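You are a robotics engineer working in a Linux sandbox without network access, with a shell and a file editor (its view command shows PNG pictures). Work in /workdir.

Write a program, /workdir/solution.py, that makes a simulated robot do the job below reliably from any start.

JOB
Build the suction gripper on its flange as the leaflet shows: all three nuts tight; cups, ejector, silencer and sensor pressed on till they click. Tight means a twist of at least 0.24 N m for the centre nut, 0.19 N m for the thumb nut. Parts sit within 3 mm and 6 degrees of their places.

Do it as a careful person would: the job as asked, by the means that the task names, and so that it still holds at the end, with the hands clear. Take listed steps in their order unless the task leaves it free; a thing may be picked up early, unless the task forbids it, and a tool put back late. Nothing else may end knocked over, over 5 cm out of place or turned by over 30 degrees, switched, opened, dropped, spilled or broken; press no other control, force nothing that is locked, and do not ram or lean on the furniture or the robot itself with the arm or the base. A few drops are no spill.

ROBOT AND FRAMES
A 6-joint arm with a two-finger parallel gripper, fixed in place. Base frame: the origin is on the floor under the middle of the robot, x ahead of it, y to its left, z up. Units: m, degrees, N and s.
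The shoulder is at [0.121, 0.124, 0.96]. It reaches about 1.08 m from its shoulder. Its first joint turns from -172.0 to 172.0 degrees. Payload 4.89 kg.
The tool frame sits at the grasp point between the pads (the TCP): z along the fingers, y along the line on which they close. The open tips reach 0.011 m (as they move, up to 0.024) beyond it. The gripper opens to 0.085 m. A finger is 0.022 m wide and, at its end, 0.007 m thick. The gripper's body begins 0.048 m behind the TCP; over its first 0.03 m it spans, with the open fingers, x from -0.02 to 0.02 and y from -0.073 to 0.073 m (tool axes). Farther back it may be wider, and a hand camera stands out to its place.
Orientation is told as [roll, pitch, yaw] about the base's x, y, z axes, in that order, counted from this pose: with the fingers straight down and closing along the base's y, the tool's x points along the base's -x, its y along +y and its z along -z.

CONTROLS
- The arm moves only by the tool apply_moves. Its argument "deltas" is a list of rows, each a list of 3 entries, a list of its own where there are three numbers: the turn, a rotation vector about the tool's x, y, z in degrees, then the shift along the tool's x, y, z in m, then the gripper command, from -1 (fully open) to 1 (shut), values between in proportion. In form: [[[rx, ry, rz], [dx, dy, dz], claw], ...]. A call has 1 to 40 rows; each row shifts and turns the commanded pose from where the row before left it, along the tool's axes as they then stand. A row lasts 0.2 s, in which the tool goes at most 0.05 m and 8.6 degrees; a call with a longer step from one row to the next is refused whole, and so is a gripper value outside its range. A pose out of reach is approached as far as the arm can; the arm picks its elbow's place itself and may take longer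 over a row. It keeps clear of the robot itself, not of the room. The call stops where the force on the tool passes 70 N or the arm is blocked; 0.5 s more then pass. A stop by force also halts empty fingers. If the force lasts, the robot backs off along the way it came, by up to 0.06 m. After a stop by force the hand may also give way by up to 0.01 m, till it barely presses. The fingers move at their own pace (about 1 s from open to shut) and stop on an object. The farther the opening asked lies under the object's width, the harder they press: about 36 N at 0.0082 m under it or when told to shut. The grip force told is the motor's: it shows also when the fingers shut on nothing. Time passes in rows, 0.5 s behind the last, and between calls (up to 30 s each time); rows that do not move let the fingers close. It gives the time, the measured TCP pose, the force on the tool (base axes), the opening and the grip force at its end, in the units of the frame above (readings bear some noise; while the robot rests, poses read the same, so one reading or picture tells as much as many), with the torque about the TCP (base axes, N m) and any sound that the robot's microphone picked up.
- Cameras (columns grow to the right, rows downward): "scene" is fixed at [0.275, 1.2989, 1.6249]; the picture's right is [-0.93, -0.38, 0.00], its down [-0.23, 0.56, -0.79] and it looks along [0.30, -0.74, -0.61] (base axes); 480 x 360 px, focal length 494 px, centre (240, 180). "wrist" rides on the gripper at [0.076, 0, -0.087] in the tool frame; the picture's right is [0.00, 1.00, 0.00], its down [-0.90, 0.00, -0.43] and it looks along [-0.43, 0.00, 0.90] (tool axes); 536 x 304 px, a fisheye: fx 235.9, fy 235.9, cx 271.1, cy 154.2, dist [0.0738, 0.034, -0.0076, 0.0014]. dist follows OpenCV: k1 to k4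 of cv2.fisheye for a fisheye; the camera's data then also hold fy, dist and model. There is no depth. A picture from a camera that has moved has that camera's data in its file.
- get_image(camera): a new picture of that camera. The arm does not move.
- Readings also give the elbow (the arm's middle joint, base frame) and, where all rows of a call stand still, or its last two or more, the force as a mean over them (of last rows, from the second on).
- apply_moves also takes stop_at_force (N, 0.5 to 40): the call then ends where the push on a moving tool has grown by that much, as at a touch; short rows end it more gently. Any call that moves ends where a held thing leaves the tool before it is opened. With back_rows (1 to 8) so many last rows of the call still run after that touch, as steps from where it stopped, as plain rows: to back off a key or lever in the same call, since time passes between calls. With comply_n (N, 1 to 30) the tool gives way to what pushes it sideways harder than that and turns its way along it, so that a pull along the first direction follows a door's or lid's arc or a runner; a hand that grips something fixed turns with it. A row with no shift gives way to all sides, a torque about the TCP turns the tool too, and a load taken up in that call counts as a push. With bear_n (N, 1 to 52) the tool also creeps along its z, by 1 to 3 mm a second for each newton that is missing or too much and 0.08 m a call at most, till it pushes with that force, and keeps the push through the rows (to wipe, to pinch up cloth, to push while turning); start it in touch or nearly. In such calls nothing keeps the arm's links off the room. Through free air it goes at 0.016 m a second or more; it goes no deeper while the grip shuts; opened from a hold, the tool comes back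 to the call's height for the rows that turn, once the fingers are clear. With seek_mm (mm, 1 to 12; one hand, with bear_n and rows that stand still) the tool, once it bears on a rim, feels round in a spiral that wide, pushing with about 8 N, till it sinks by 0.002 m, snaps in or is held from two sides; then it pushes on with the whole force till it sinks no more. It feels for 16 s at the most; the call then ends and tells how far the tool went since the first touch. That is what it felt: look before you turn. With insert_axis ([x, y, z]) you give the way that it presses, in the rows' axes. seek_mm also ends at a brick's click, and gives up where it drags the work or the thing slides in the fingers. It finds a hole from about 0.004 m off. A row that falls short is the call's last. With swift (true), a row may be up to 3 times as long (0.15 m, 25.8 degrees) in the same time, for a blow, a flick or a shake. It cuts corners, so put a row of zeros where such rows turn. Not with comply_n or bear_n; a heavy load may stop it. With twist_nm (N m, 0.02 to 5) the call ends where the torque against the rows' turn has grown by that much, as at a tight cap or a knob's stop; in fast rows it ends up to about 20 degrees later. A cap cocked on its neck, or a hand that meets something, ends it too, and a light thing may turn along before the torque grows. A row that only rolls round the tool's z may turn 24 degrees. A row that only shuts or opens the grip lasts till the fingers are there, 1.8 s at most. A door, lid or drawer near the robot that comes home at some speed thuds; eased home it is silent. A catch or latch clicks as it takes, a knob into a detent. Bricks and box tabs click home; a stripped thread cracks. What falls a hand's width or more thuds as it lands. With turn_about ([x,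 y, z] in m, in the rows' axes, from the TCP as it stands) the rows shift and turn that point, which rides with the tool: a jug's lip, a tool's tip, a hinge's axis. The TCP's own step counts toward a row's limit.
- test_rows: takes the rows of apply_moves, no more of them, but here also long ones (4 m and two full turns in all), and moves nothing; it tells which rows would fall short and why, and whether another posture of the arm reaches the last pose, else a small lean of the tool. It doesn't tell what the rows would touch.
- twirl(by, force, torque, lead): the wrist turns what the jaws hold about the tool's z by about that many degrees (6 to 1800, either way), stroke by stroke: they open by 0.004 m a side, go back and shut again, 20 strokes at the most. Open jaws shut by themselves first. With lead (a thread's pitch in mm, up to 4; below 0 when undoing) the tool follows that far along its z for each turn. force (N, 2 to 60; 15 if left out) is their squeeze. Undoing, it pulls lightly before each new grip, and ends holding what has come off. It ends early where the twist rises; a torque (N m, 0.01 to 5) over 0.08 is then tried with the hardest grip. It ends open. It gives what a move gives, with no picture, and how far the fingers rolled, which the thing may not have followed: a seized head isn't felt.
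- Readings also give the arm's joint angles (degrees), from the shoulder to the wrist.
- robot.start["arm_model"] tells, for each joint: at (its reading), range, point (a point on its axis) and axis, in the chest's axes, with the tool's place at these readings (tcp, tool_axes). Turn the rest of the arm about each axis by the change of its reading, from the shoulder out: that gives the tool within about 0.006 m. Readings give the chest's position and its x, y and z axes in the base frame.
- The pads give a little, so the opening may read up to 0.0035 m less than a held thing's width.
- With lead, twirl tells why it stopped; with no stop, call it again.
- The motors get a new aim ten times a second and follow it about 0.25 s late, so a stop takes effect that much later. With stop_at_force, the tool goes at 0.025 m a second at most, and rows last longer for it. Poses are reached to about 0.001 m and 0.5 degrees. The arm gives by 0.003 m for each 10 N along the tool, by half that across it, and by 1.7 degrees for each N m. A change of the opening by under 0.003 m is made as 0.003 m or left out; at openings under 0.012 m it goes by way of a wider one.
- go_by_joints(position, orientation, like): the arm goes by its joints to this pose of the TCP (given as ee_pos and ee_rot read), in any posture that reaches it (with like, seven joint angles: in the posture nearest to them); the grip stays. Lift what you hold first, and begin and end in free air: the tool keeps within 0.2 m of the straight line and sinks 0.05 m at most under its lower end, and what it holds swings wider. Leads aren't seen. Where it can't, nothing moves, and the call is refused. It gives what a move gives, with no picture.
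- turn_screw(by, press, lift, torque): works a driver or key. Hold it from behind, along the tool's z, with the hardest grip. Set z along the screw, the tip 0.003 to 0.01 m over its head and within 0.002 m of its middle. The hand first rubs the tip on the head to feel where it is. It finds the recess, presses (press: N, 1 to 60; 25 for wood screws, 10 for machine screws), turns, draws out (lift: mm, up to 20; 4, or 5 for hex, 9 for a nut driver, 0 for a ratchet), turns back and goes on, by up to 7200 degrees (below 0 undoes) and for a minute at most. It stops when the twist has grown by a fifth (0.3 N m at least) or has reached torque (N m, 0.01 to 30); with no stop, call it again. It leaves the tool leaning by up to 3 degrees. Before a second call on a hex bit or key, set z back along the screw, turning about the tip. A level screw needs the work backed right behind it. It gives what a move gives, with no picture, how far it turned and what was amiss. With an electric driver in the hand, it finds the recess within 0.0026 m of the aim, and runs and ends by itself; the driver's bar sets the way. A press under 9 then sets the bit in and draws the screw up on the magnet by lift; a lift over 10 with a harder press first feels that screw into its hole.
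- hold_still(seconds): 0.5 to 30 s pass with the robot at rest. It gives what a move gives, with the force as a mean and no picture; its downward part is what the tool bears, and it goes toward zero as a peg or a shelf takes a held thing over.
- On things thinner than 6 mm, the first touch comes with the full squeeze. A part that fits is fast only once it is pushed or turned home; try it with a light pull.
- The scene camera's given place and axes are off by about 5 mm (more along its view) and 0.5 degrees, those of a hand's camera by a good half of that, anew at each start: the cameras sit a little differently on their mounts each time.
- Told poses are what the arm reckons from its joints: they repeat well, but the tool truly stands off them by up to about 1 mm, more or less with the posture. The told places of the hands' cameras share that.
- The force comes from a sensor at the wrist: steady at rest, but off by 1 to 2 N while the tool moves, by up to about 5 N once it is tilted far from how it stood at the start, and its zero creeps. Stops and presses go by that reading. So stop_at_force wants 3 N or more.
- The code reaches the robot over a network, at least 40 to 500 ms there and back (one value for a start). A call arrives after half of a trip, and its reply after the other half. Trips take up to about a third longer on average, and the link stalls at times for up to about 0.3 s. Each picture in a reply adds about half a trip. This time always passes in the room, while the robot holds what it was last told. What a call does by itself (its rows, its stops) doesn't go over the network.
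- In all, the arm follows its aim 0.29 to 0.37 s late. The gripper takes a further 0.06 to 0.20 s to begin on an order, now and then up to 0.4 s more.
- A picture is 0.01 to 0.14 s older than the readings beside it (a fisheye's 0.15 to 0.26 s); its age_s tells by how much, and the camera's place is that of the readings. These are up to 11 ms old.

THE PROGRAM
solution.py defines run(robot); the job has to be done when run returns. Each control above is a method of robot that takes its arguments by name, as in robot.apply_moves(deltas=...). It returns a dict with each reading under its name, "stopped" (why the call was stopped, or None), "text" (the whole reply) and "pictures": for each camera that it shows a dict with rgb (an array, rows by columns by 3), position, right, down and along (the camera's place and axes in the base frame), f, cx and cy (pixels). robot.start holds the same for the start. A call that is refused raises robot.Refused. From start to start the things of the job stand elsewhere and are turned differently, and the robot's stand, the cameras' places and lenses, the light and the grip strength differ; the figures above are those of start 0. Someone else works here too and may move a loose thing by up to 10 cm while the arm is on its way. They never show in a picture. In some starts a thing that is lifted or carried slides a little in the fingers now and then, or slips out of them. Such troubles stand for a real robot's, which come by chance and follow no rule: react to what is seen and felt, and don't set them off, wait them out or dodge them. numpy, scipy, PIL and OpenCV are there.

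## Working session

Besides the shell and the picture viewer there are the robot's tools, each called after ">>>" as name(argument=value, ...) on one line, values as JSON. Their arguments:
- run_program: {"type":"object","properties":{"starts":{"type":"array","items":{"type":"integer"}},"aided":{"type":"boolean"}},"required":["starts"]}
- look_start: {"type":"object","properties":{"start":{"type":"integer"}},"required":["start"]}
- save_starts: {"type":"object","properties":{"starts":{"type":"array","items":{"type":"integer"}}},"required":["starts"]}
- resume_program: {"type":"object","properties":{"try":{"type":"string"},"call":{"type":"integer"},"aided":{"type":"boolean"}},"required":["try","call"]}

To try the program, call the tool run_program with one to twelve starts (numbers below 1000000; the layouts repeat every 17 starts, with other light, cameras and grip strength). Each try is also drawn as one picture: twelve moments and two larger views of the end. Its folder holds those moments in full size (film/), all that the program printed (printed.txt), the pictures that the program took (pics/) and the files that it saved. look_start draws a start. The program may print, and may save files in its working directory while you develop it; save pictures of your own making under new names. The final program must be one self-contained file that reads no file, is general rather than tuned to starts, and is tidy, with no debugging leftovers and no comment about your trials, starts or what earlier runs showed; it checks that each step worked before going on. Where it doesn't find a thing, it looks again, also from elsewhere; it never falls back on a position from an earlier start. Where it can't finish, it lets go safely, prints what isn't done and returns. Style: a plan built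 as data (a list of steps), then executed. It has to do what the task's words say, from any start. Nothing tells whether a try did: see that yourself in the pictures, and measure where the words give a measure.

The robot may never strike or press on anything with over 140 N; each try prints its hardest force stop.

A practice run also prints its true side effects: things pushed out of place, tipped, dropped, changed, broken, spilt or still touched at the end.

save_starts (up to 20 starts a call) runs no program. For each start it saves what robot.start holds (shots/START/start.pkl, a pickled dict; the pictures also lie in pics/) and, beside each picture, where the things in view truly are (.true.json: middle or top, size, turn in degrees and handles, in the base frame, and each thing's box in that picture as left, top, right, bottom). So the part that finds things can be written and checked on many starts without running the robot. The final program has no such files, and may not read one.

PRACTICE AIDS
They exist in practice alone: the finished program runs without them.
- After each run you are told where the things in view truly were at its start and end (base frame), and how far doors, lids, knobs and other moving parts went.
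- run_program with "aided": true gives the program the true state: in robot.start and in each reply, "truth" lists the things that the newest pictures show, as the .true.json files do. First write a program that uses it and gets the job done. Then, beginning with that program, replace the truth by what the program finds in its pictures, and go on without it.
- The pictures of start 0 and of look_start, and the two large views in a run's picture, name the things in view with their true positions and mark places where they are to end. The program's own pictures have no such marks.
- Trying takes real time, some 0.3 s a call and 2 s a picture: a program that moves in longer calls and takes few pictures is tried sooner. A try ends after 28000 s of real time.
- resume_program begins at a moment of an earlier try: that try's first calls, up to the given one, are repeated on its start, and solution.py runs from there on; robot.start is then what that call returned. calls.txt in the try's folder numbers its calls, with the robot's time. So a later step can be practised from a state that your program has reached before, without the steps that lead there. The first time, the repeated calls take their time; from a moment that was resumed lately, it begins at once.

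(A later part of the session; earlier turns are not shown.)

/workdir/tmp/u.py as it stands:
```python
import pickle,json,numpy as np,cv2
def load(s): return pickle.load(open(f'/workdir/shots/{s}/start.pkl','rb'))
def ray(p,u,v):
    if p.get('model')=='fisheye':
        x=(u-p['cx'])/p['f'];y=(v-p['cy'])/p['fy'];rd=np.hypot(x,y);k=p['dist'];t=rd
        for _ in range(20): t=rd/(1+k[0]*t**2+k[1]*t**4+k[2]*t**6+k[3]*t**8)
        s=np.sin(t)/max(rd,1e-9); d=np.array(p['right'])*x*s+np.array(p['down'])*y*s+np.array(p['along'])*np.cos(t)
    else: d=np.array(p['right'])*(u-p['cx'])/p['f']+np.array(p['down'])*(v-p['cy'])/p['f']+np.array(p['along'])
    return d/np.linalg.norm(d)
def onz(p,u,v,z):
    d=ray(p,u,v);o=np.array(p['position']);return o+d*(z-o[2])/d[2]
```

```bash
cd /workdir; ls runs/003_start0 runs/003_start0/*/; head -c 6000 runs/003_start0/printed.txt | cut -c1-1500; python3 -c "
import pickle,numpy as np,cv2
S=pickle.load(open('runs/003_start0/shots.pkl','rb'))
D={n:r['pictures']['wrist']['rgb'] for n,r in S}
cv2.imwrite('tmp/a.png',cv2.resize(D['all'][...,::-1][::-1,::-1],None,fx=3,fy=3,interpolation=cv2.INTER_CUBIC))
for k in range(3):
    m=[cv2.resize(D[f'panel{k*4+j+1}'][0:260,130:410,::-1][::-1,::-1],None,fx=2.7,fy=2.7,interpolation=cv2.INTER_CUBIC) for j in range(4)]
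    cv2.imwrite(f'tmp/p{k}.png',np.vstack([np.hstack(m[:2]),np.hstack(m[2:])]))
"
```

```text
runs/003_start0:
calls.txt
film
film.png
pics
printed.txt
shots.pkl
solution.py

runs/003_start0/film/:
00_0s.png
01_6s.png
02_11s.png
03_16s.png
04_21s.png
05_27s.png
06_34s.png
07_41s.png
08_48s.png
09_55s.png
10_61s.png
11_63s.png

runs/003_start0/pics/:
000_scene.json
000_scene.png
000_wrist.json
000_wrist.png
004_wrist.json
004_wrist.png
006_wrist.json
006_wrist.png
009_wrist.json
009_wrist.png
011_wrist.json
011_wrist.png
014_wrist.json
014_wrist.png
016_wrist.json
016_wrist.png
018_wrist.json
018_wrist.png
021_wrist.json
021_wrist.png
023_wrist.json
023_wrist.png
026_wrist.json
026_wrist.png
028_wrist.json
028_wrist.png
030_wrist.json
030_wrist.png
033_wrist.json
033_wrist.png
037_wrist.json
037_wrist.png
039_wrist.json
039_wrist.png
041_wrist.json
041_wrist.png
044_wrist.json
044_wrist.png
046_wrist.json
046_wrist.png
049_wrist.json
049_wrist.png
051_wrist.json
051_wrist.png
053_wrist.json
053_wrist.png
056_wrist.json
056_wrist.png
058_wrist.json
058_wrist.png
[{'name': 'dowel pin', 'centre': [0.7, 0.181, 0.754], 'size': [0.008, 0.008, 0.028], 'yaw': 147.0, 'tilt': 0, 'foot_top_z': [0.74, 0.768]}, {'name': 'dowel pin', 'centre': [0.865, -0.019, 0.754], 'size': [0.008, 0.008, 0.028], 'yaw': 108.0, 'tilt': 0, 'foot_top_z': [0.74, 0.768]}, {'name': 'gripper beam', 'centre': [0.83, 0.388, 0.757], 'size': [0.25, 0.036, 0.034], 'yaw': -71.0, 'tilt': 0, 'foot_top_z': [0.74, 0.774]}, {'name': 'cross arm', 'centre': [0.794, 0.658, 0.762], 'size': [0.022, 0.124, 0.045], 'yaw': -95.0, 'tilt': 0, 'foot_top_z': [0.74, 0.785]}, {'name': 'spacer sleeve', 'centre': [0.636, 0.681, 0.752], 'size': [0.016, 0.016, 0.024], 'yaw': -73.0, 'tilt': 0, 'foot_top_z': [0.74, 0.764]}, {'name': 'spacer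 sleeve', 'centre': [0.705, 0.558, 0.752], 'size': [0.016, 0.016, 0.024], 'yaw': 95.0, 'tilt': 0, 'foot_top_z': [0.74, 0.764]}, {'name': 'cross arm', 'centre': [0.609, 0.462, 0.762], 'size': [0.022, 0.124, 0.045], 'yaw': 13.0, 'tilt': 0, 'foot_top_z': [0.74, 0.785]}, {'name': 'spacer sleeve', 'centre': [0.52, 0.364, 0.752], 'size': [0.016, 0.016, 0.024], 'yaw': -28.0, 'tilt': 0, 'foot_top_z': [0.74, 0.764]}, {'name': 'spacer sleeve', 'centre': [0.945, 0.51, 0.752], 'size': [0.016, 0.016, 0.024], 'yaw': -142.0, 'tilt': 0, 'foot_top_z': [0.74, 0.764]}, {'name': 'centre nut', 'centre': [0.531, 0.548, 0.751], 'size': [0.036, 0.036, 0.022], 'yaw': -157.0, 'tilt': 0, 'foot_top_z': [0.74, 0.762]}, {'name': 'thumb nut', 'centre': [0.686, 0.459, 0.748], 'size': [0.025, 0.0
['Refused', 'start']
[-0.87393783  0.02741362  0.48526401]
go [0.7  0.23 1.05] -> [0.6998, 0.23, 1.0499] [0.1, -34.0, -1.8] [-0.7, 0.3, 0.1] 0.0853 None 2.7 []
time_s: 2.7
ee_pos: [0.6998, 0.23, 1.0499]
ee_rot: [0.1, -34.0, -1.8]
ft_force: [-0.7, 0.3, 0.1]
ft_torque: [-0.05, -0.07, -0.04]
gripper_width: 0.0853
gripper_force: 0.0
joint angles: [10.9, 14.4, 0.0, 102.3, 150.1, 97.0, 10.6]
elbow: [0.1634, 0.0269, 1.372]
joints allow a turn about the tool's z of: [160.0, -180.0]
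chest position: [-0.0, 0.0001, 0.9598]
chest axes: [[1.0, 0.0001, 0.0], [-0.0001, 1.0, 0.0], [0.0, 0.0, 1.0]]
go [0.8901 0.2356 0.9739] -> [0.8903, 0.2351, 0.9737] [0.1, -34.0, -1.8] [-0.3, -0.4, 0.0] 0.0853 None 5.6 []
taken
go [1.0439 0.3878 0.9848] -> [1.0121, 0.357, 0.9825] [-0.4, -34.1, -1.7] [-0.8, -0.7, 0.1] 0.0853 None 9.2 []
go [1.0407 0.2831 0.9848] -> [1.0403, 0.283, 0.9837] [0.2, -33.8, -1.9] [-0.9, 1.0, 0.0] 0.0853 None 11.1 []
go [1.0374 0.1783 0.9848] -> [1.0381, 0.1784, 0.9852] [0.1, -33.9, -2.0] [-0.1, 0.6, -0.5] 0.0853 None 14.0 []
go [1.0341 0.0736 0.9848] -> [1.0349, 0.0742, 0.9847] [0.3, -34.4, -1.6] [-1.4, -0.2, 0.1] 0.0853 None 16.1 []
go [0.9944 0.0749 0.9132] -> [0.9945, 0.0733, 0.9135] [-0.5, -34.1, -1.7] [-1.2, 0.1, -0.3] 0.0853 None 18.9 []
go [0.9977 0.1796 0.9132] -> [0.997, 0.1795, 0.9131] [0.1, -33.8, -2.0] [-0.5, 0.0, -0.1] 0.0853 None 20.9 []
go [1.001  0.2843 0.9132] -> [1.0006, 0.2851, 0.9138] [0.1, -33.8, -2.0] [-0.6, 0.2, -0.3] 0.0853 None 23.0 []
go [1.0043 0.389  0.9132] -> [1.0041, 0.389, 0.9128] [-0.1, -34.3, -1.6] [-1.0, 0.0, 0.3] 0.0853 None 25.0 []
go [0.9675 0.3902 0.847 ] -> [0.9673, 0.3897, 0.8466] [-0.1, -34.1, -1.5] [-0.9, -0.1, 0.8] 0.0853 None 26.8 []
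go [0.9642 0.2855 0.847 ] -> [0.9642, 0.2855, 0.847] [0.0, -34.1, -1.9] [-0.5, 0.9, 0.1] 0.0853 None 29.1 []
go [0.9609 0.1807 0.847 ] -> [0.9607, 0.1803, 0.8466] [0.0, -34.1, -1.9] [-0.1, -0.3, 0.4] 0.0853 None 31.2 []
go [0.9576 0.076  0.847 ] -> [0.9576, 0.0779, 0.8472] [0.0, -33.5, -1.6] [-0.5, 0.0, -0.4] 0.0853 None 34.2 []
go [0.7  0.23 1.05] -> [0.7007, 0.2286, 1.05] [0.2, -34.3, -1.9] [-1.1, 0.4, -0.4] 0.0853 None 38.3 []
go [ 0.6321 -0.03    0.859 ] -> [0.631, -0.0308, 0.8591] [0.2, 25.0, -0.1] [1.1, -0.2, -0.8] 0.0853 None 40.9 []
go [0.6321 0.13   0.859 ] -> [0.6316, 0.1313, 0.8579] [-0.3, 24.9, -0.2] [0.4, -0.6, -0.7] 0.0853 None 43.2 []
go [0.6321 0.29   0.859 ] -> [0.6317, 0.2896, 0.8595] [-0.1, 25.1, 0.0] [0.6, 0.2, -1.1] 0.0853 None 45.5 []
go [0.6321 0.45   0.859 ] -> [0.6317, 0.4499, 0.8592] [-0.1, 25.1, 0.0] [0.8, 0.4, -0.8] 0.0853 None 47.8 []
go [0.6321 0.61   0.859 ] -> [0.6305, 0.6088, 0.8595] [0.4, 24.7, 0.2] [0.8, -0.9, -0.7] 0.0853 None 50.0 []
go [ 0.8321 -0.03    0.859 ] -> [0.8347, -0.0297, 0.8602] [-0.2, 25.3, -0.1] [0.9, 0.3, -0.6] 0.0853 None 54.6 []
go [0.8321 0.13   0.859 ] -> [0.8316, 0.1313, 0.8599] [-0.3, 24.9, -0.1] [0.4, 0.5, -0.4] 0.0853 None 56.9 []
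go [0.8321 0.29   0.859 ] -> [0.831, 0.2314, 0.8585] [0.2, 24.7, 0.1] [-0.1, -1.1, -0.2] 0.0853 None 58.9 []
go [0.8321 0.45   0.859 ] -> [0.8286, 0.2413, 0.8586] [0.3, 24.7, 0.1] [0.1, -0.3, -0.3] 0.0853 None 60.6 []
go [0.8321 0.61   0.859 ] -> [0.8274, 0.2513, 0.8581] [0.5, 24.3, 0.2] [0.7, -0.8, -0.4] 0.0853 None 62.3 []
```

View /workdir/tmp/a.png

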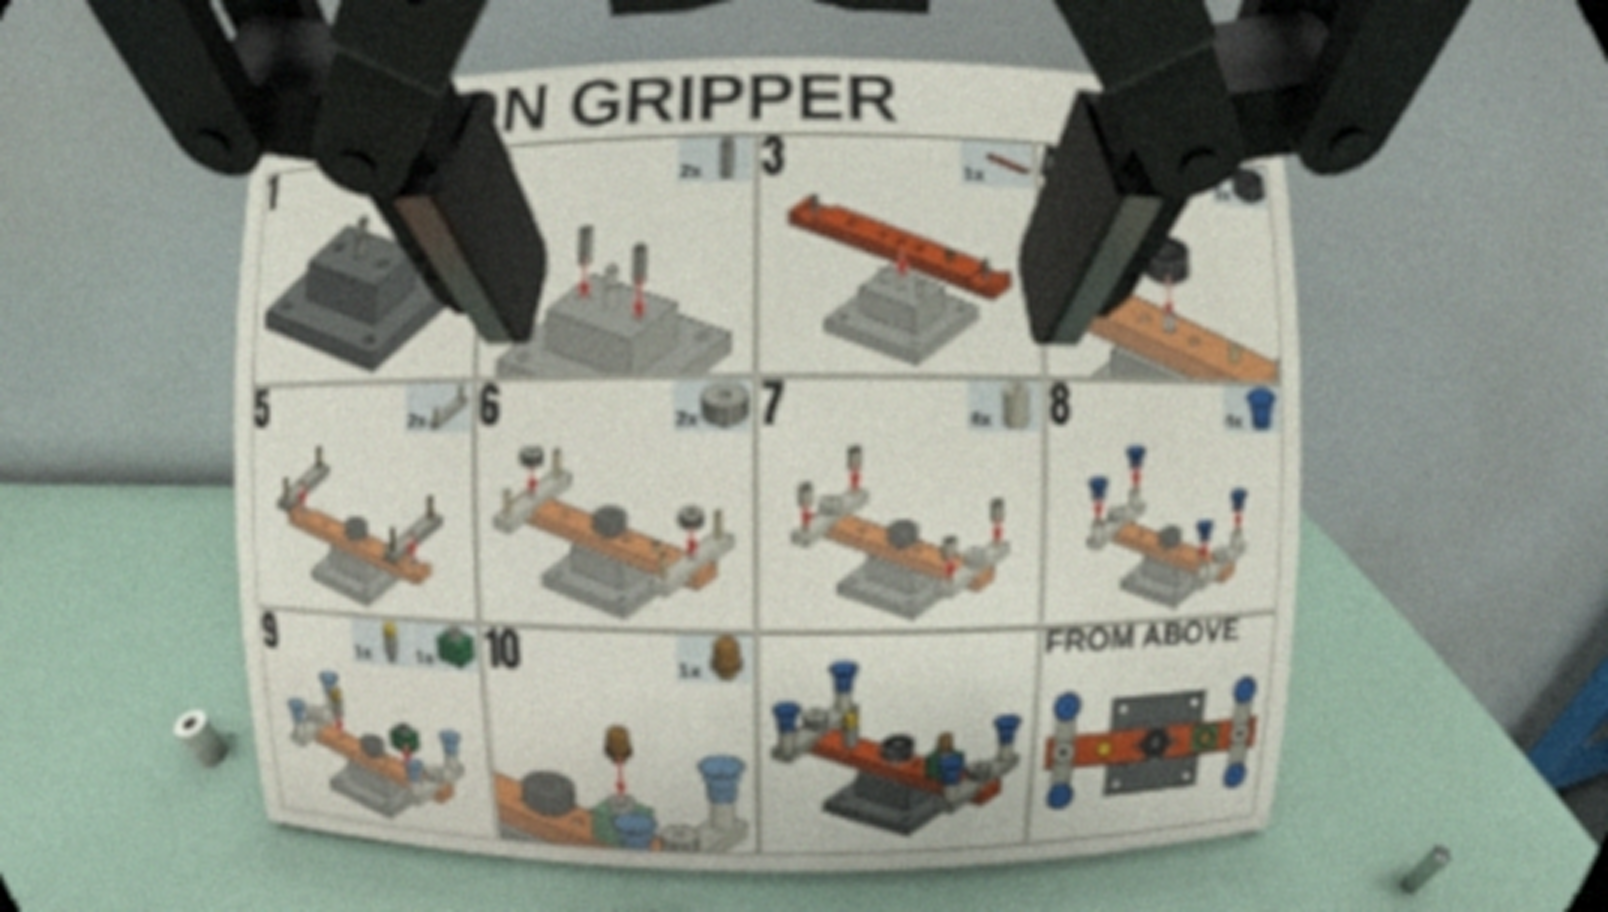

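View /workdir/tmp/p0.png

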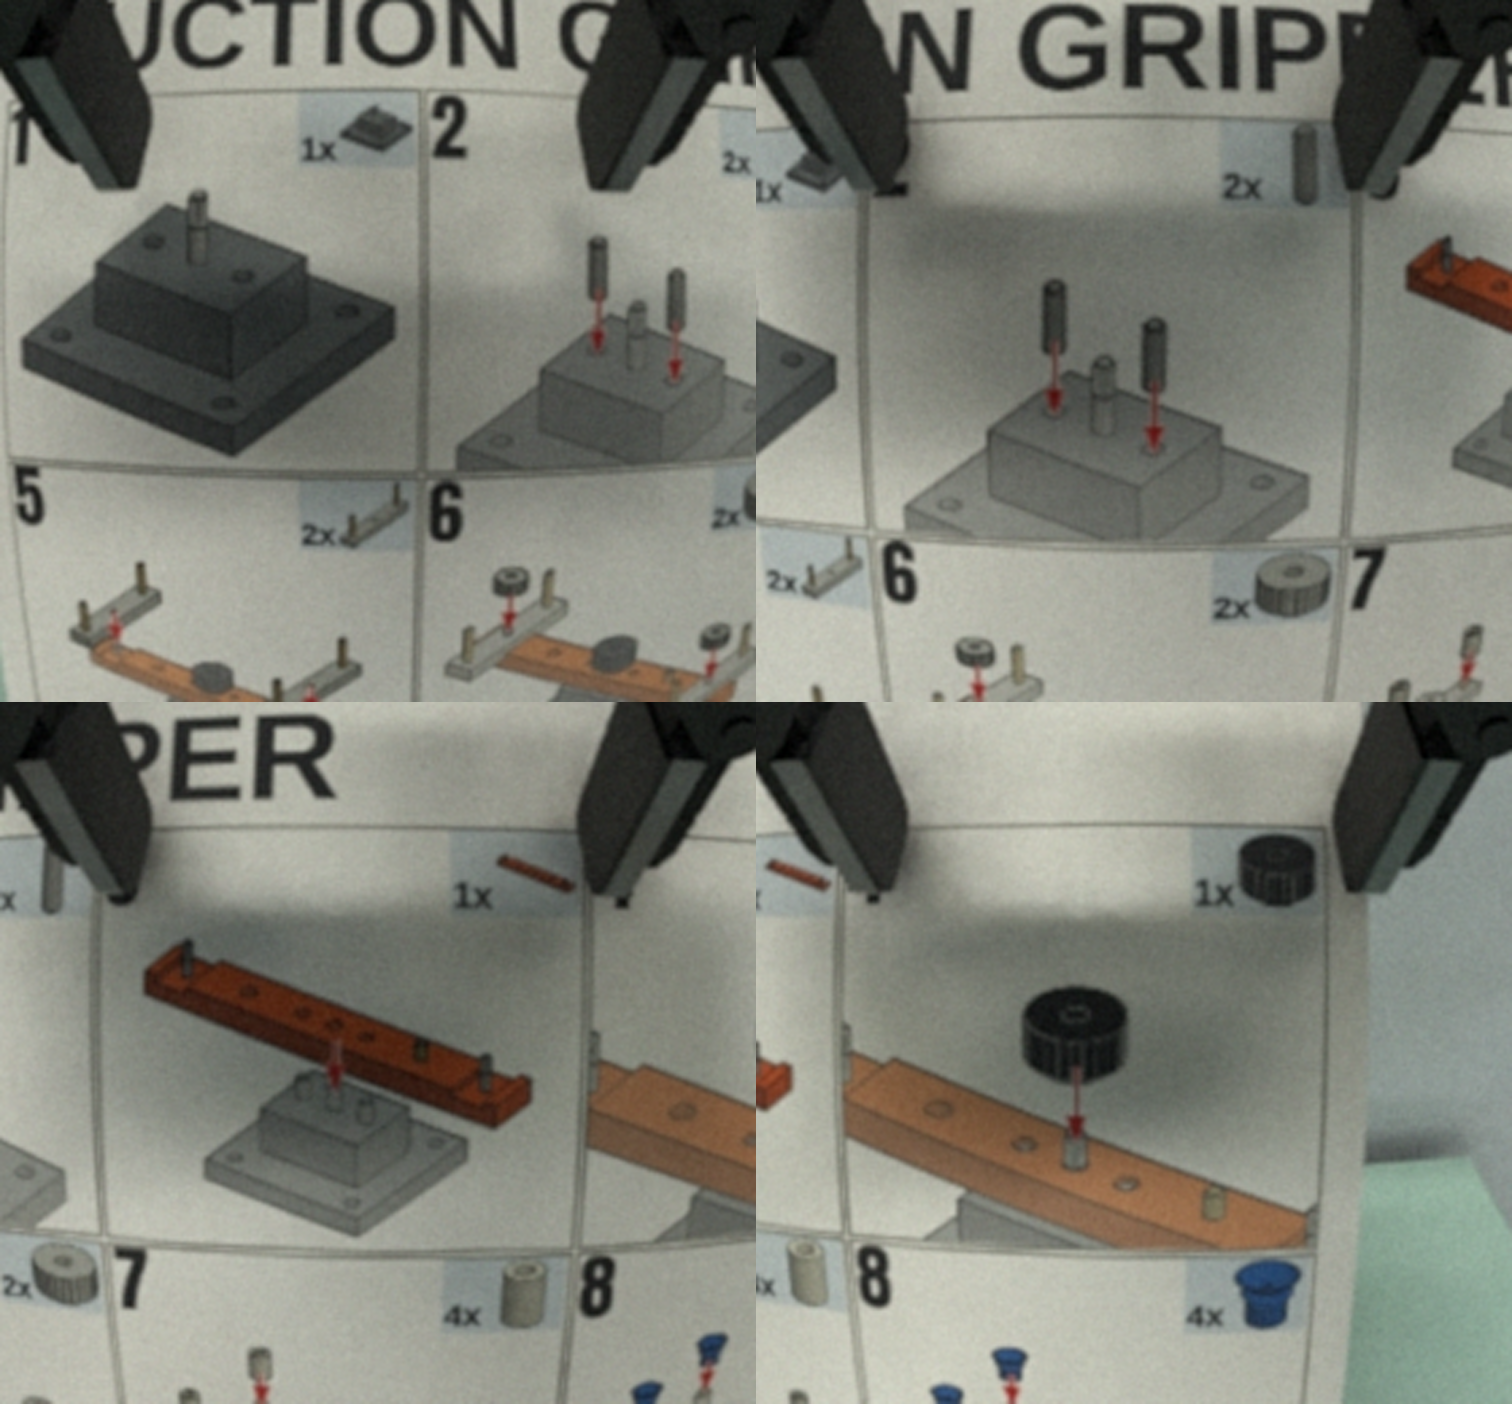

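View /workdir/tmp/p1.png

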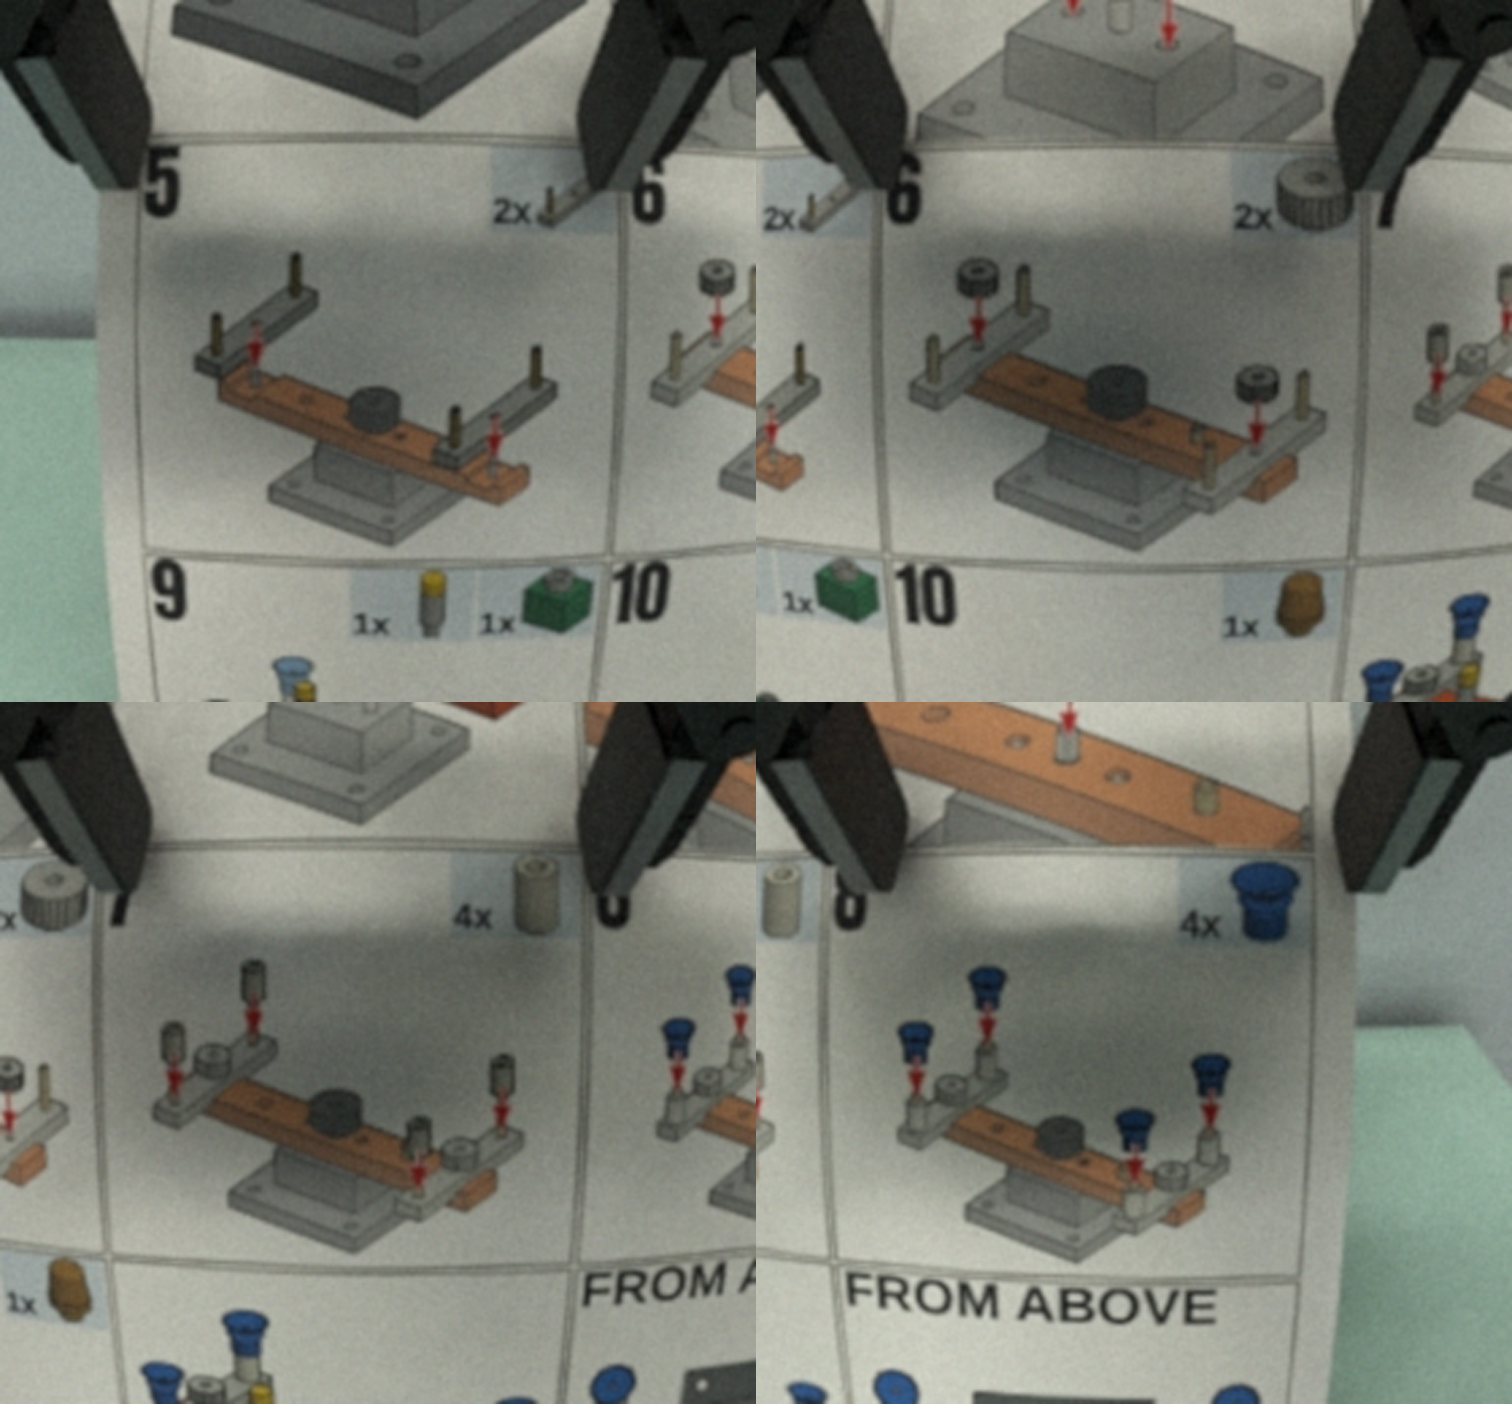

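View /workdir/tmp/p2.png

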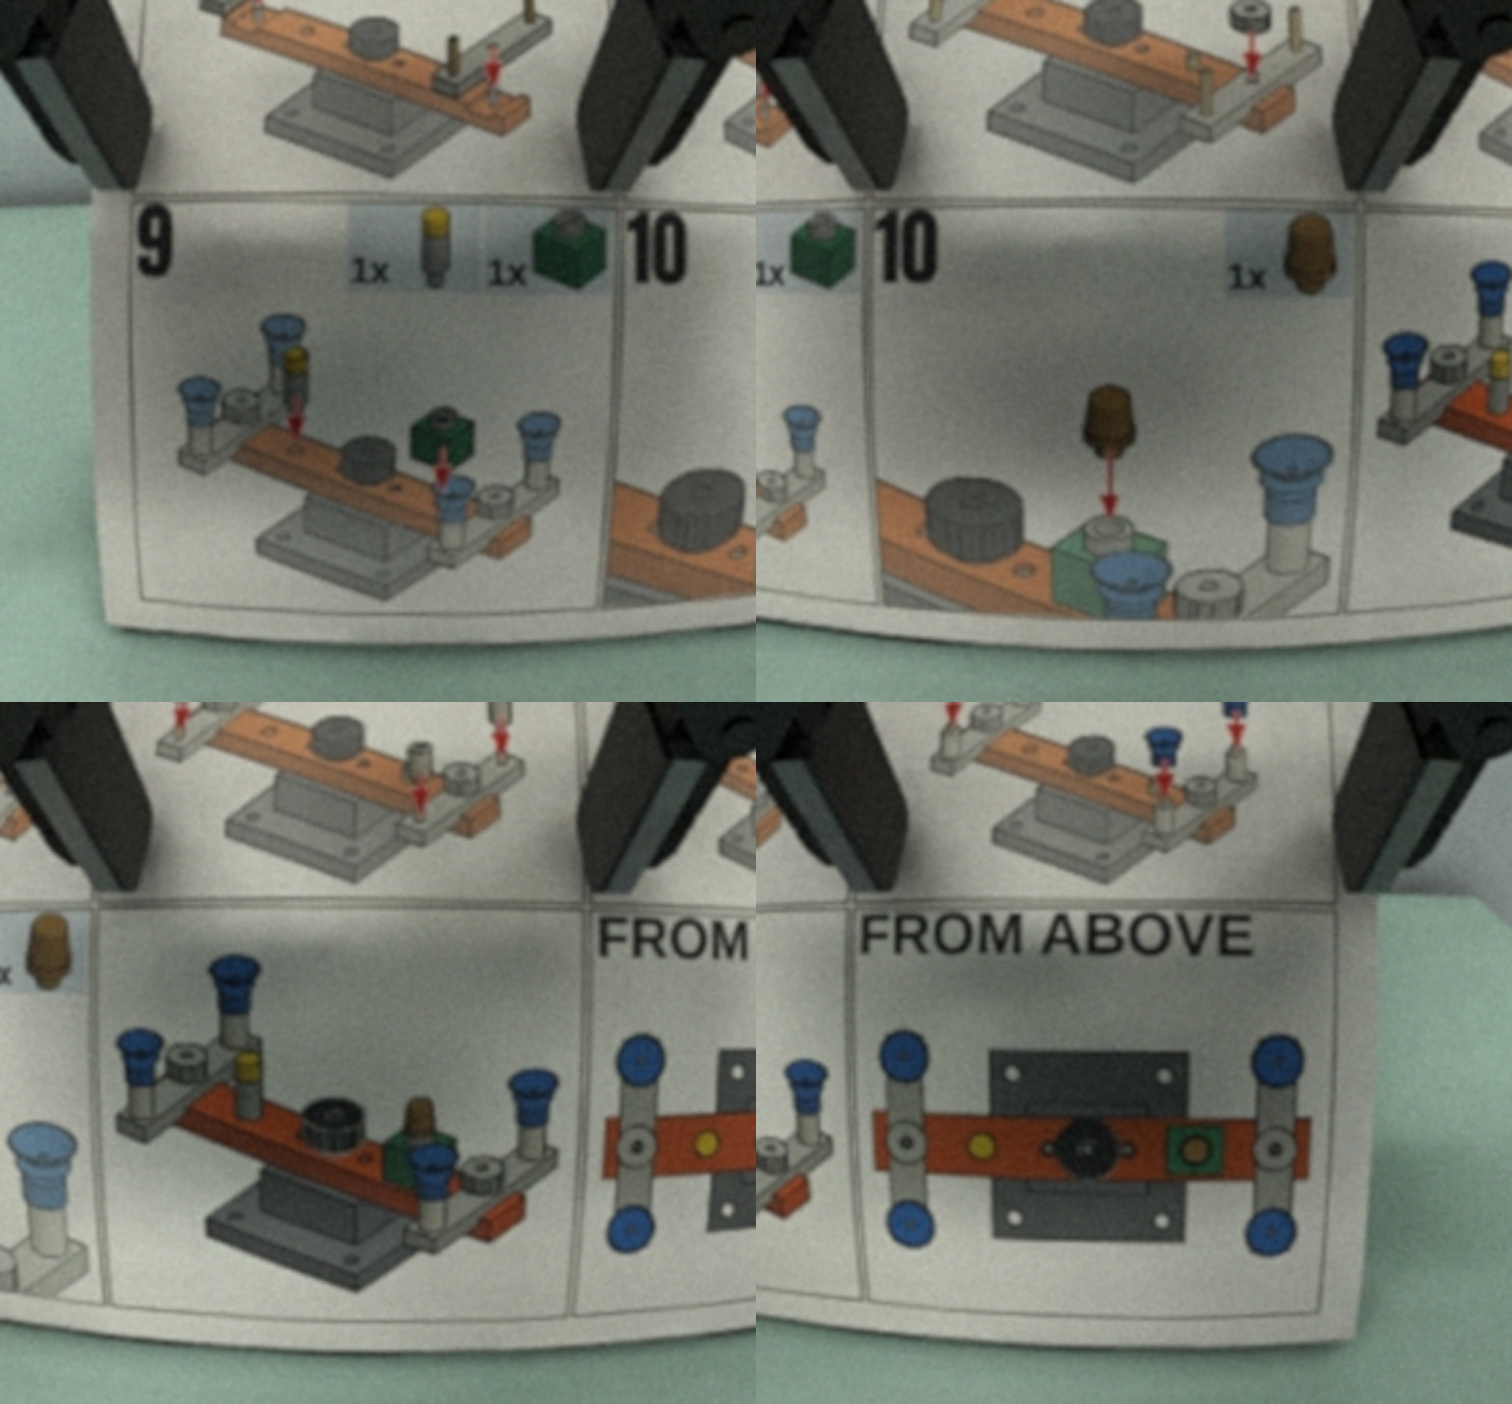

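```bash
cd /workdir; python3 -c "
import pickle,numpy as np,cv2
S=pickle.load(open('runs/003_start0/shots.pkl','rb'))
D={n:r['pictures']['wrist']['rgb'] for n,r in S}
ns=['top0.6_-0.03','top0.6_0.29','top0.6_0.45','top0.6_0.61','top0.8_-0.03','top0.8_0.45']
m=[cv2.resize(D[n][...,::-1],None,fx=1.5,fy=1.5,interpolation=cv2.INTER_CUBIC) for n in ns]
cv2.imwrite('tmp/a.png',np.vstack([np.hstack(m[i:i+2]) for i in (0,2,4)]))
seen=set()
for n,r in S:
    for t in r.get('truth',[]):
        k=(t['name'],tuple(t['centre']) if 'centre' in t else 0)
        if k not in seen: seen.add(k); print(n,t)
print(S[0][1].keys())
" | cut -c1-220
```

```text
all {'name': 'dowel pin', 'centre': [0.865, -0.019, 0.754], 'size': [0.008, 0.008, 0.028], 'yaw': 108.0, 'tilt': 0, 'foot_top_z': [0.74, 0.768]}
all {'name': 'gripper beam', 'centre': [0.83, 0.388, 0.757], 'size': [0.25, 0.036, 0.034], 'yaw': -71.0, 'tilt': 0, 'foot_top_z': [0.74, 0.774]}
all {'name': 'cross arm', 'centre': [0.794, 0.658, 0.762], 'size': [0.022, 0.124, 0.045], 'yaw': -95.0, 'tilt': 0, 'foot_top_z': [0.74, 0.785]}
all {'name': 'spacer sleeve', 'centre': [0.636, 0.681, 0.752], 'size': [0.016, 0.016, 0.024], 'yaw': -73.0, 'tilt': 0, 'foot_top_z': [0.74, 0.764]}
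all {'name': 'spacer sleeve', 'centre': [0.705, 0.558, 0.752], 'size': [0.016, 0.016, 0.024], 'yaw': 95.0, 'tilt': 0, 'foot_top_z': [0.74, 0.764]}
all {'name': 'cross arm', 'centre': [0.609, 0.462, 0.762], 'size': [0.022, 0.124, 0.045], 'yaw': 13.0, 'tilt': 0, 'foot_top_z': [0.74, 0.785]}
all {'name': 'spacer sleeve', 'centre': [0.52, 0.364, 0.752], 'size': [0.016, 0.016, 0.024], 'yaw': -28.0, 'tilt': 0, 'foot_top_z': [0.74, 0.764]}
all {'name': 'spacer sleeve', 'centre': [0.945, 0.51, 0.752], 'size': [0.016, 0.016, 0.024], 'yaw': -142.0, 'tilt': 0, 'foot_top_z': [0.74, 0.764]}
all {'name': 'centre nut', 'centre': [0.531, 0.548, 0.751], 'size': [0.036, 0.036, 0.022], 'yaw': -157.0, 'tilt': 0, 'foot_top_z': [0.74, 0.762]}
all {'name': 'thumb nut', 'centre': [0.686, 0.459, 0.748], 'size': [0.025, 0.025, 0.016], 'yaw': -33.0, 'tilt': 0, 'foot_top_z': [0.74, 0.756]}
all {'name': 'suction cup', 'centre': [0.674, -0.073, 0.753], 'size': [0.03, 0.03, 0.025], 'yaw': 176.0, 'tilt': 0, 'foot_top_z': [0.74, 0.765]}
all {'name': 'suction cup', 'centre': [0.638, 0.0, 0.753], 'size': [0.03, 0.03, 0.025], 'yaw': 65.0, 'tilt': 0, 'foot_top_z': [0.74, 0.765]}
all {'name': 'thumb nut', 'centre': [0.805, 0.553, 0.748], 'size': [0.025, 0.025, 0.016], 'yaw': -9.0, 'tilt': 0, 'foot_top_z': [0.74, 0.756]}
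all {'name': 'suction cup', 'centre': [0.592, 0.357, 0.753], 'size': [0.03, 0.03, 0.025], 'yaw': -13.0, 'tilt': 0, 'foot_top_z': [0.74, 0.765]}
all {'name': 'suction cup', 'centre': [0.558, 0.303, 0.753], 'size': [0.03, 0.03, 0.025], 'yaw': -173.0, 'tilt': 0, 'foot_top_z': [0.74, 0.765]}
all {'name': 'vacuum ejector', 'centre': [0.644, 0.062, 0.757], 'size': [0.032, 0.028, 0.034], 'yaw': 135.0, 'tilt': 0, 'foot_top_z': [0.74, 0.774]}
panel1 {'name': 'silencer', 'centre': [0.623, -0.097, 0.752], 'size': [0.018, 0.018, 0.025], 'yaw': 149.0, 'tilt': 0, 'foot_top_z': [0.74, 0.765]}
top0.6_-0.03 {'name': 'dowel pin', 'centre': [0.7, 0.181, 0.754], 'size': [0.008, 0.008, 0.028], 'yaw': 147.0, 'tilt': 0, 'foot_top_z': [0.74, 0.768]}
dict_keys(['stopped', 'text', 'taken', 'truth', 'pictures'])
```

View /workdir/tmp/a.png

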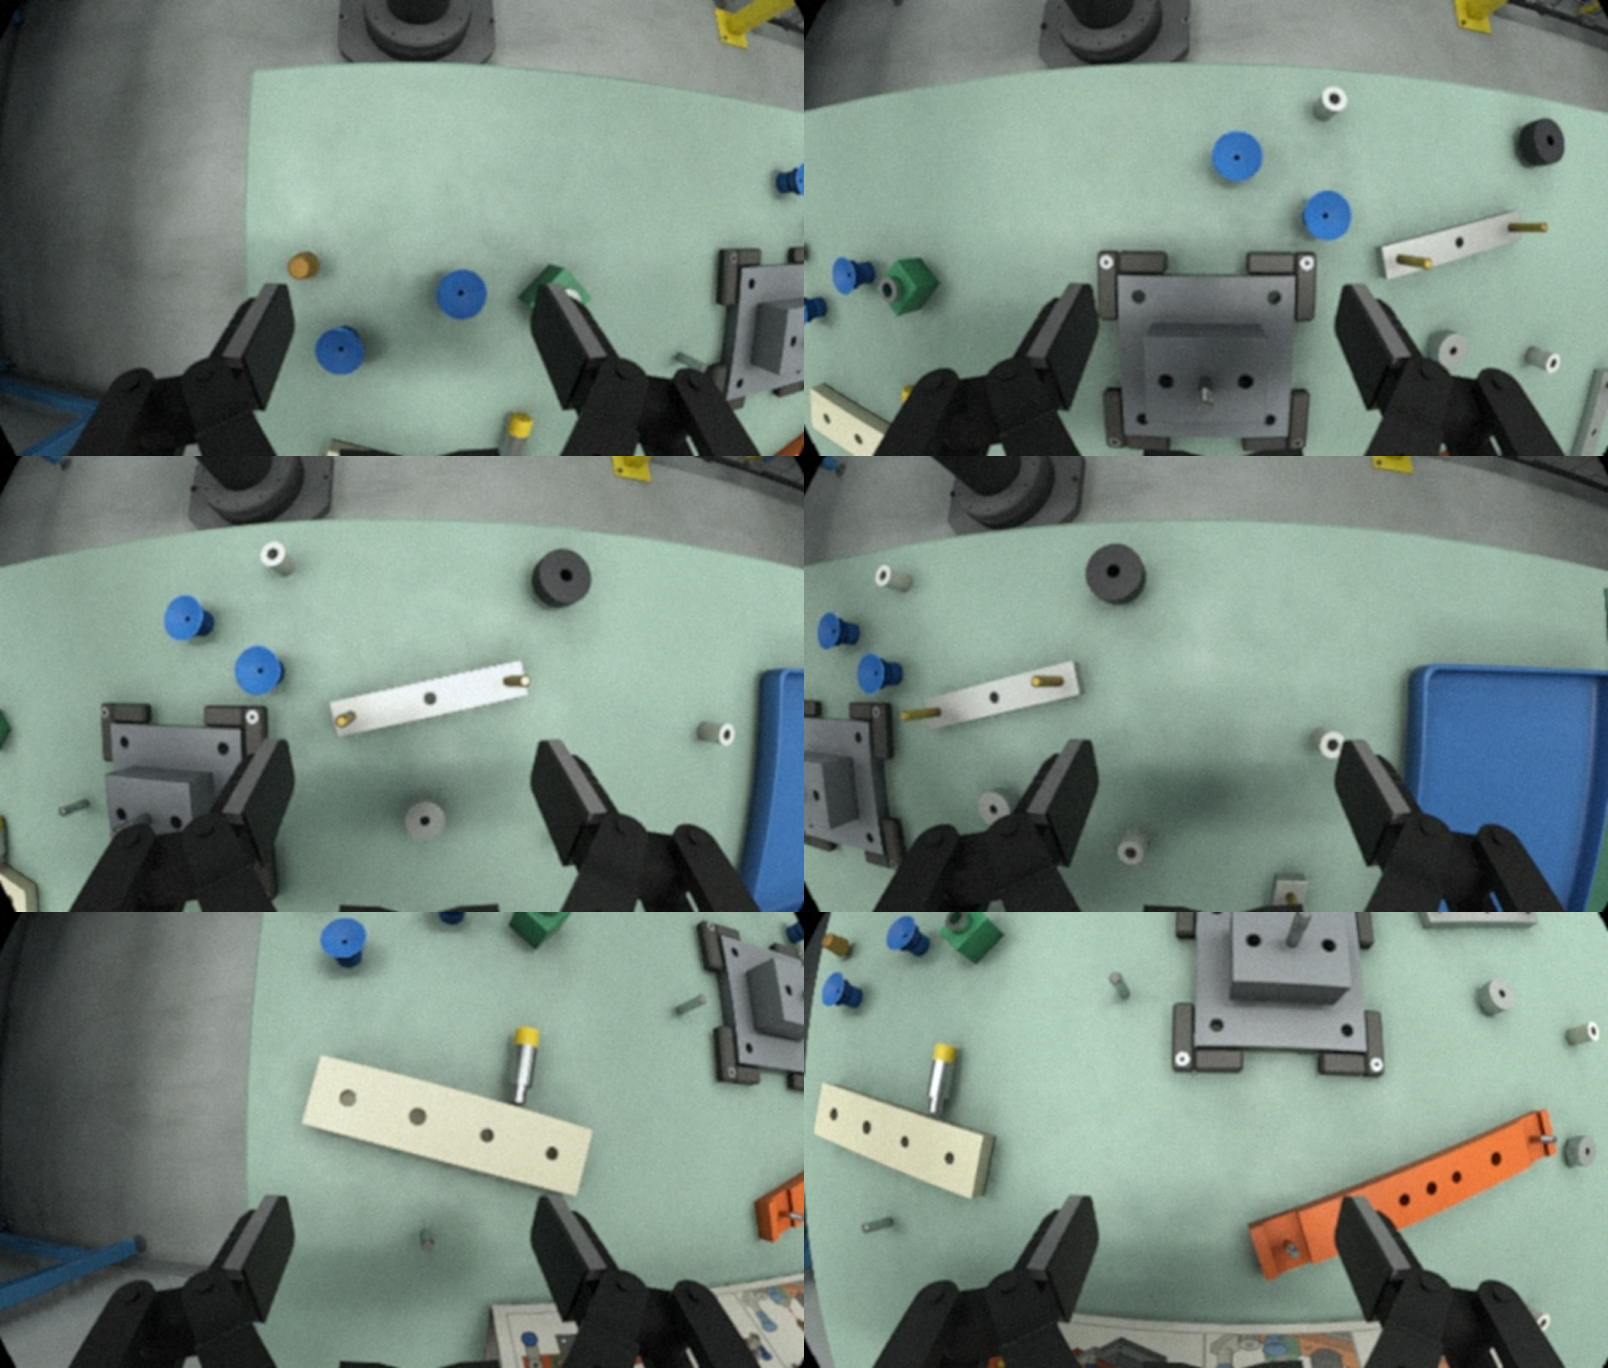

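```bash
cd /workdir; python3 -c "
import sys;sys.path.insert(0,'tmp')
from u import *
ims=[]
for s in range(17):
    d=load(s);p=d['pictures']['scene']
    T={}
    for c in ('scene','wrist'):
        for t in json.load(open(f'shots/{s}/pics/000_{c}.true.json'))['things']: T[tuple(t['centre'])]=t
    C=np.array(list(T))
    b=[t for t in T.values() if 'beam' in t['name']][0]
    w=d['pictures']['wrist']
    print(s,'beam',b['centre'],b['yaw'],'x',C[:,0].min(),C[:,0].max(),'y',C[:,1].min(),C[:,1].max(),'rmax',np.hypot(C[:,0]-.06,C[:,1]).max().round(2),'rmin',np.hypot(C[:,0]-.06,C[:,1]).min().round(2),np.round(w['position']-d['ee_pos'],4),d['arm_model']['point'][0], set(t['tilt'] for t in T.values()))
    c=(C.min(0)+C.max(0))/2
    yy,xx=np.meshgrid(c[1]+.55-np.arange(400)*.00275,c[0]+.4-np.arange(270)*.00275)
    P=np.stack([xx,yy,xx*0+.745],-1)-p['position']
    u=P@p['right']/(P@p['along'])*p['f']+p['cx']-.5;v=P@p['down']/(P@p['along'])*p['f']+p['cy']-.5
    im=cv2.remap(p['rgb'],u.astype('f4'),v.astype('f4'),cv2.INTER_CUBIC);cv2.putText(im,str(s),(5,20),0,0.7,(255,255,0),2);ims.append(im)
ims+= [im*0]*3
cv2.imwrite('tmp/a.png',np.vstack([np.hstack(ims[i*4:i*4+4]) for i in range(5)])[...,::-1])
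"
```

```text
0 beam [0.83, 0.388, 0.757] -71.0 x 0.52 0.945 y -0.073 0.681 rmax 1.02 rmin 0.58 [-0.0767  0.001   0.0865] [0.06, 0.0, 0.0] {0}
1 beam [0.74, 0.377, 0.757] 92.0 x 0.451 0.872 y -0.064 0.663 rmax 0.89 rmin 0.45 [-0.077  -0.0002  0.0864] [0.06, 0.0, 0.0] {0}
2 beam [0.729, 0.209, 0.757] -100.0 x 0.444 0.804 y -0.156 0.647 rmax 0.92 rmin 0.38 [-0.0771 -0.0008  0.0866] [0.06, 0.0, 0.0] {0}
3 beam [0.451, 0.26, 0.757] 96.0 x 0.431 0.853 y -0.087 0.724 rmax 0.89 rmin 0.47 [-0.0762  0.0015  0.0864] [0.06, 0.0, 0.0] {0}
4 beam [0.759, 0.414, 0.757] -72.0 x 0.445 0.759 y 0.006 0.77 rmax 1.04 rmin 0.42 [-0.0757  0.0009  0.0866] [0.06, 0.0, 0.0] {0}
5 beam [0.57, -0.631, 0.757] -134.0 x 0.196 0.864 y -0.789 -0.151 rmax 0.88 rmin 0.51 [-0.0764 -0.0008  0.0865] [0.06, 0.0, 0.0] {0}
6 beam [0.785, 0.326, 0.757] -86.0 x 0.507 0.86 y 0.025 0.723 rmax 1.03 rmin 0.5 [-0.0752 -0.0004  0.0866] [0.06, 0.0, 0.0] {0}
7 beam [0.827, -0.174, 0.757] -90.0 x 0.464 0.872 y -0.505 0.164 rmax 0.83 rmin 0.43 [-0.0764 -0.0007  0.0868] [0.06, 0.0, 0.0] {0}
8 beam [0.729, 0.222, 0.757] -90.0 x 0.429 0.82 y 0.0 0.569 rmax 0.91 rmin 0.38 [-0.0763 -0.0009  0.0865] [0.06, 0.0, 0.0] {0}
9 beam [0.717, 0.479, 0.757] -92.0 x 0.422 0.877 y -0.045 0.705 rmax 0.95 rmin 0.4 [-0.0759 -0.0012  0.0863] [0.06, 0.0, 0.0] {0}
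10 beam [0.813, 0.291, 0.757] 85.0 x 0.477 0.897 y 0.002 0.724 rmax 0.96 rmin 0.5 [-0.0764  0.0014  0.0868] [0.06, 0.0, 0.0] {0}
11 beam [0.69, 0.307, 0.757] -93.0 x 0.46 0.808 y 0.012 0.618 rmax 0.95 rmin 0.41 [-0.0775  0.0004  0.0867] [0.06, 0.0, 0.0] {0}
12 beam [0.803, 0.254, 0.757] -91.0 x 0.492 0.895 y 0.06 0.619 rmax 0.99 rmin 0.56 [-0.0778  0.0007  0.0864] [0.06, 0.0, 0.0] {0}
13 beam [0.845, 0.216, 0.757] 84.0 x 0.55 0.892 y -0.062 0.573 rmax 0.99 rmin 0.51 [-0.0772  0.0001  0.0865] [0.06, 0.0, 0.0] {0}
14 beam [0.677, 0.264, 0.757] -98.0 x 0.409 0.756 y -0.042 0.604 rmax 0.92 rmin 0.36 [-0.0759 -0.0011  0.0866] [0.06, 0.0, 0.0] {0}
15 beam [0.73, 0.278, 0.757] 93.0 x 0.468 0.902 y -0.095 0.67 rmax 1.0 rmin 0.42 [-0.0755  0.001   0.0865] [0.06, 0.0, 0.0] {0}
16 beam [0.749, 0.369, 0.757] -95.0 x 0.428 0.85 y -0.082 0.631 rmax 0.96 rmin 0.38 [-0.0778  0.0007  0.0868] [0.06, 0.0, 0.0] {0}
```

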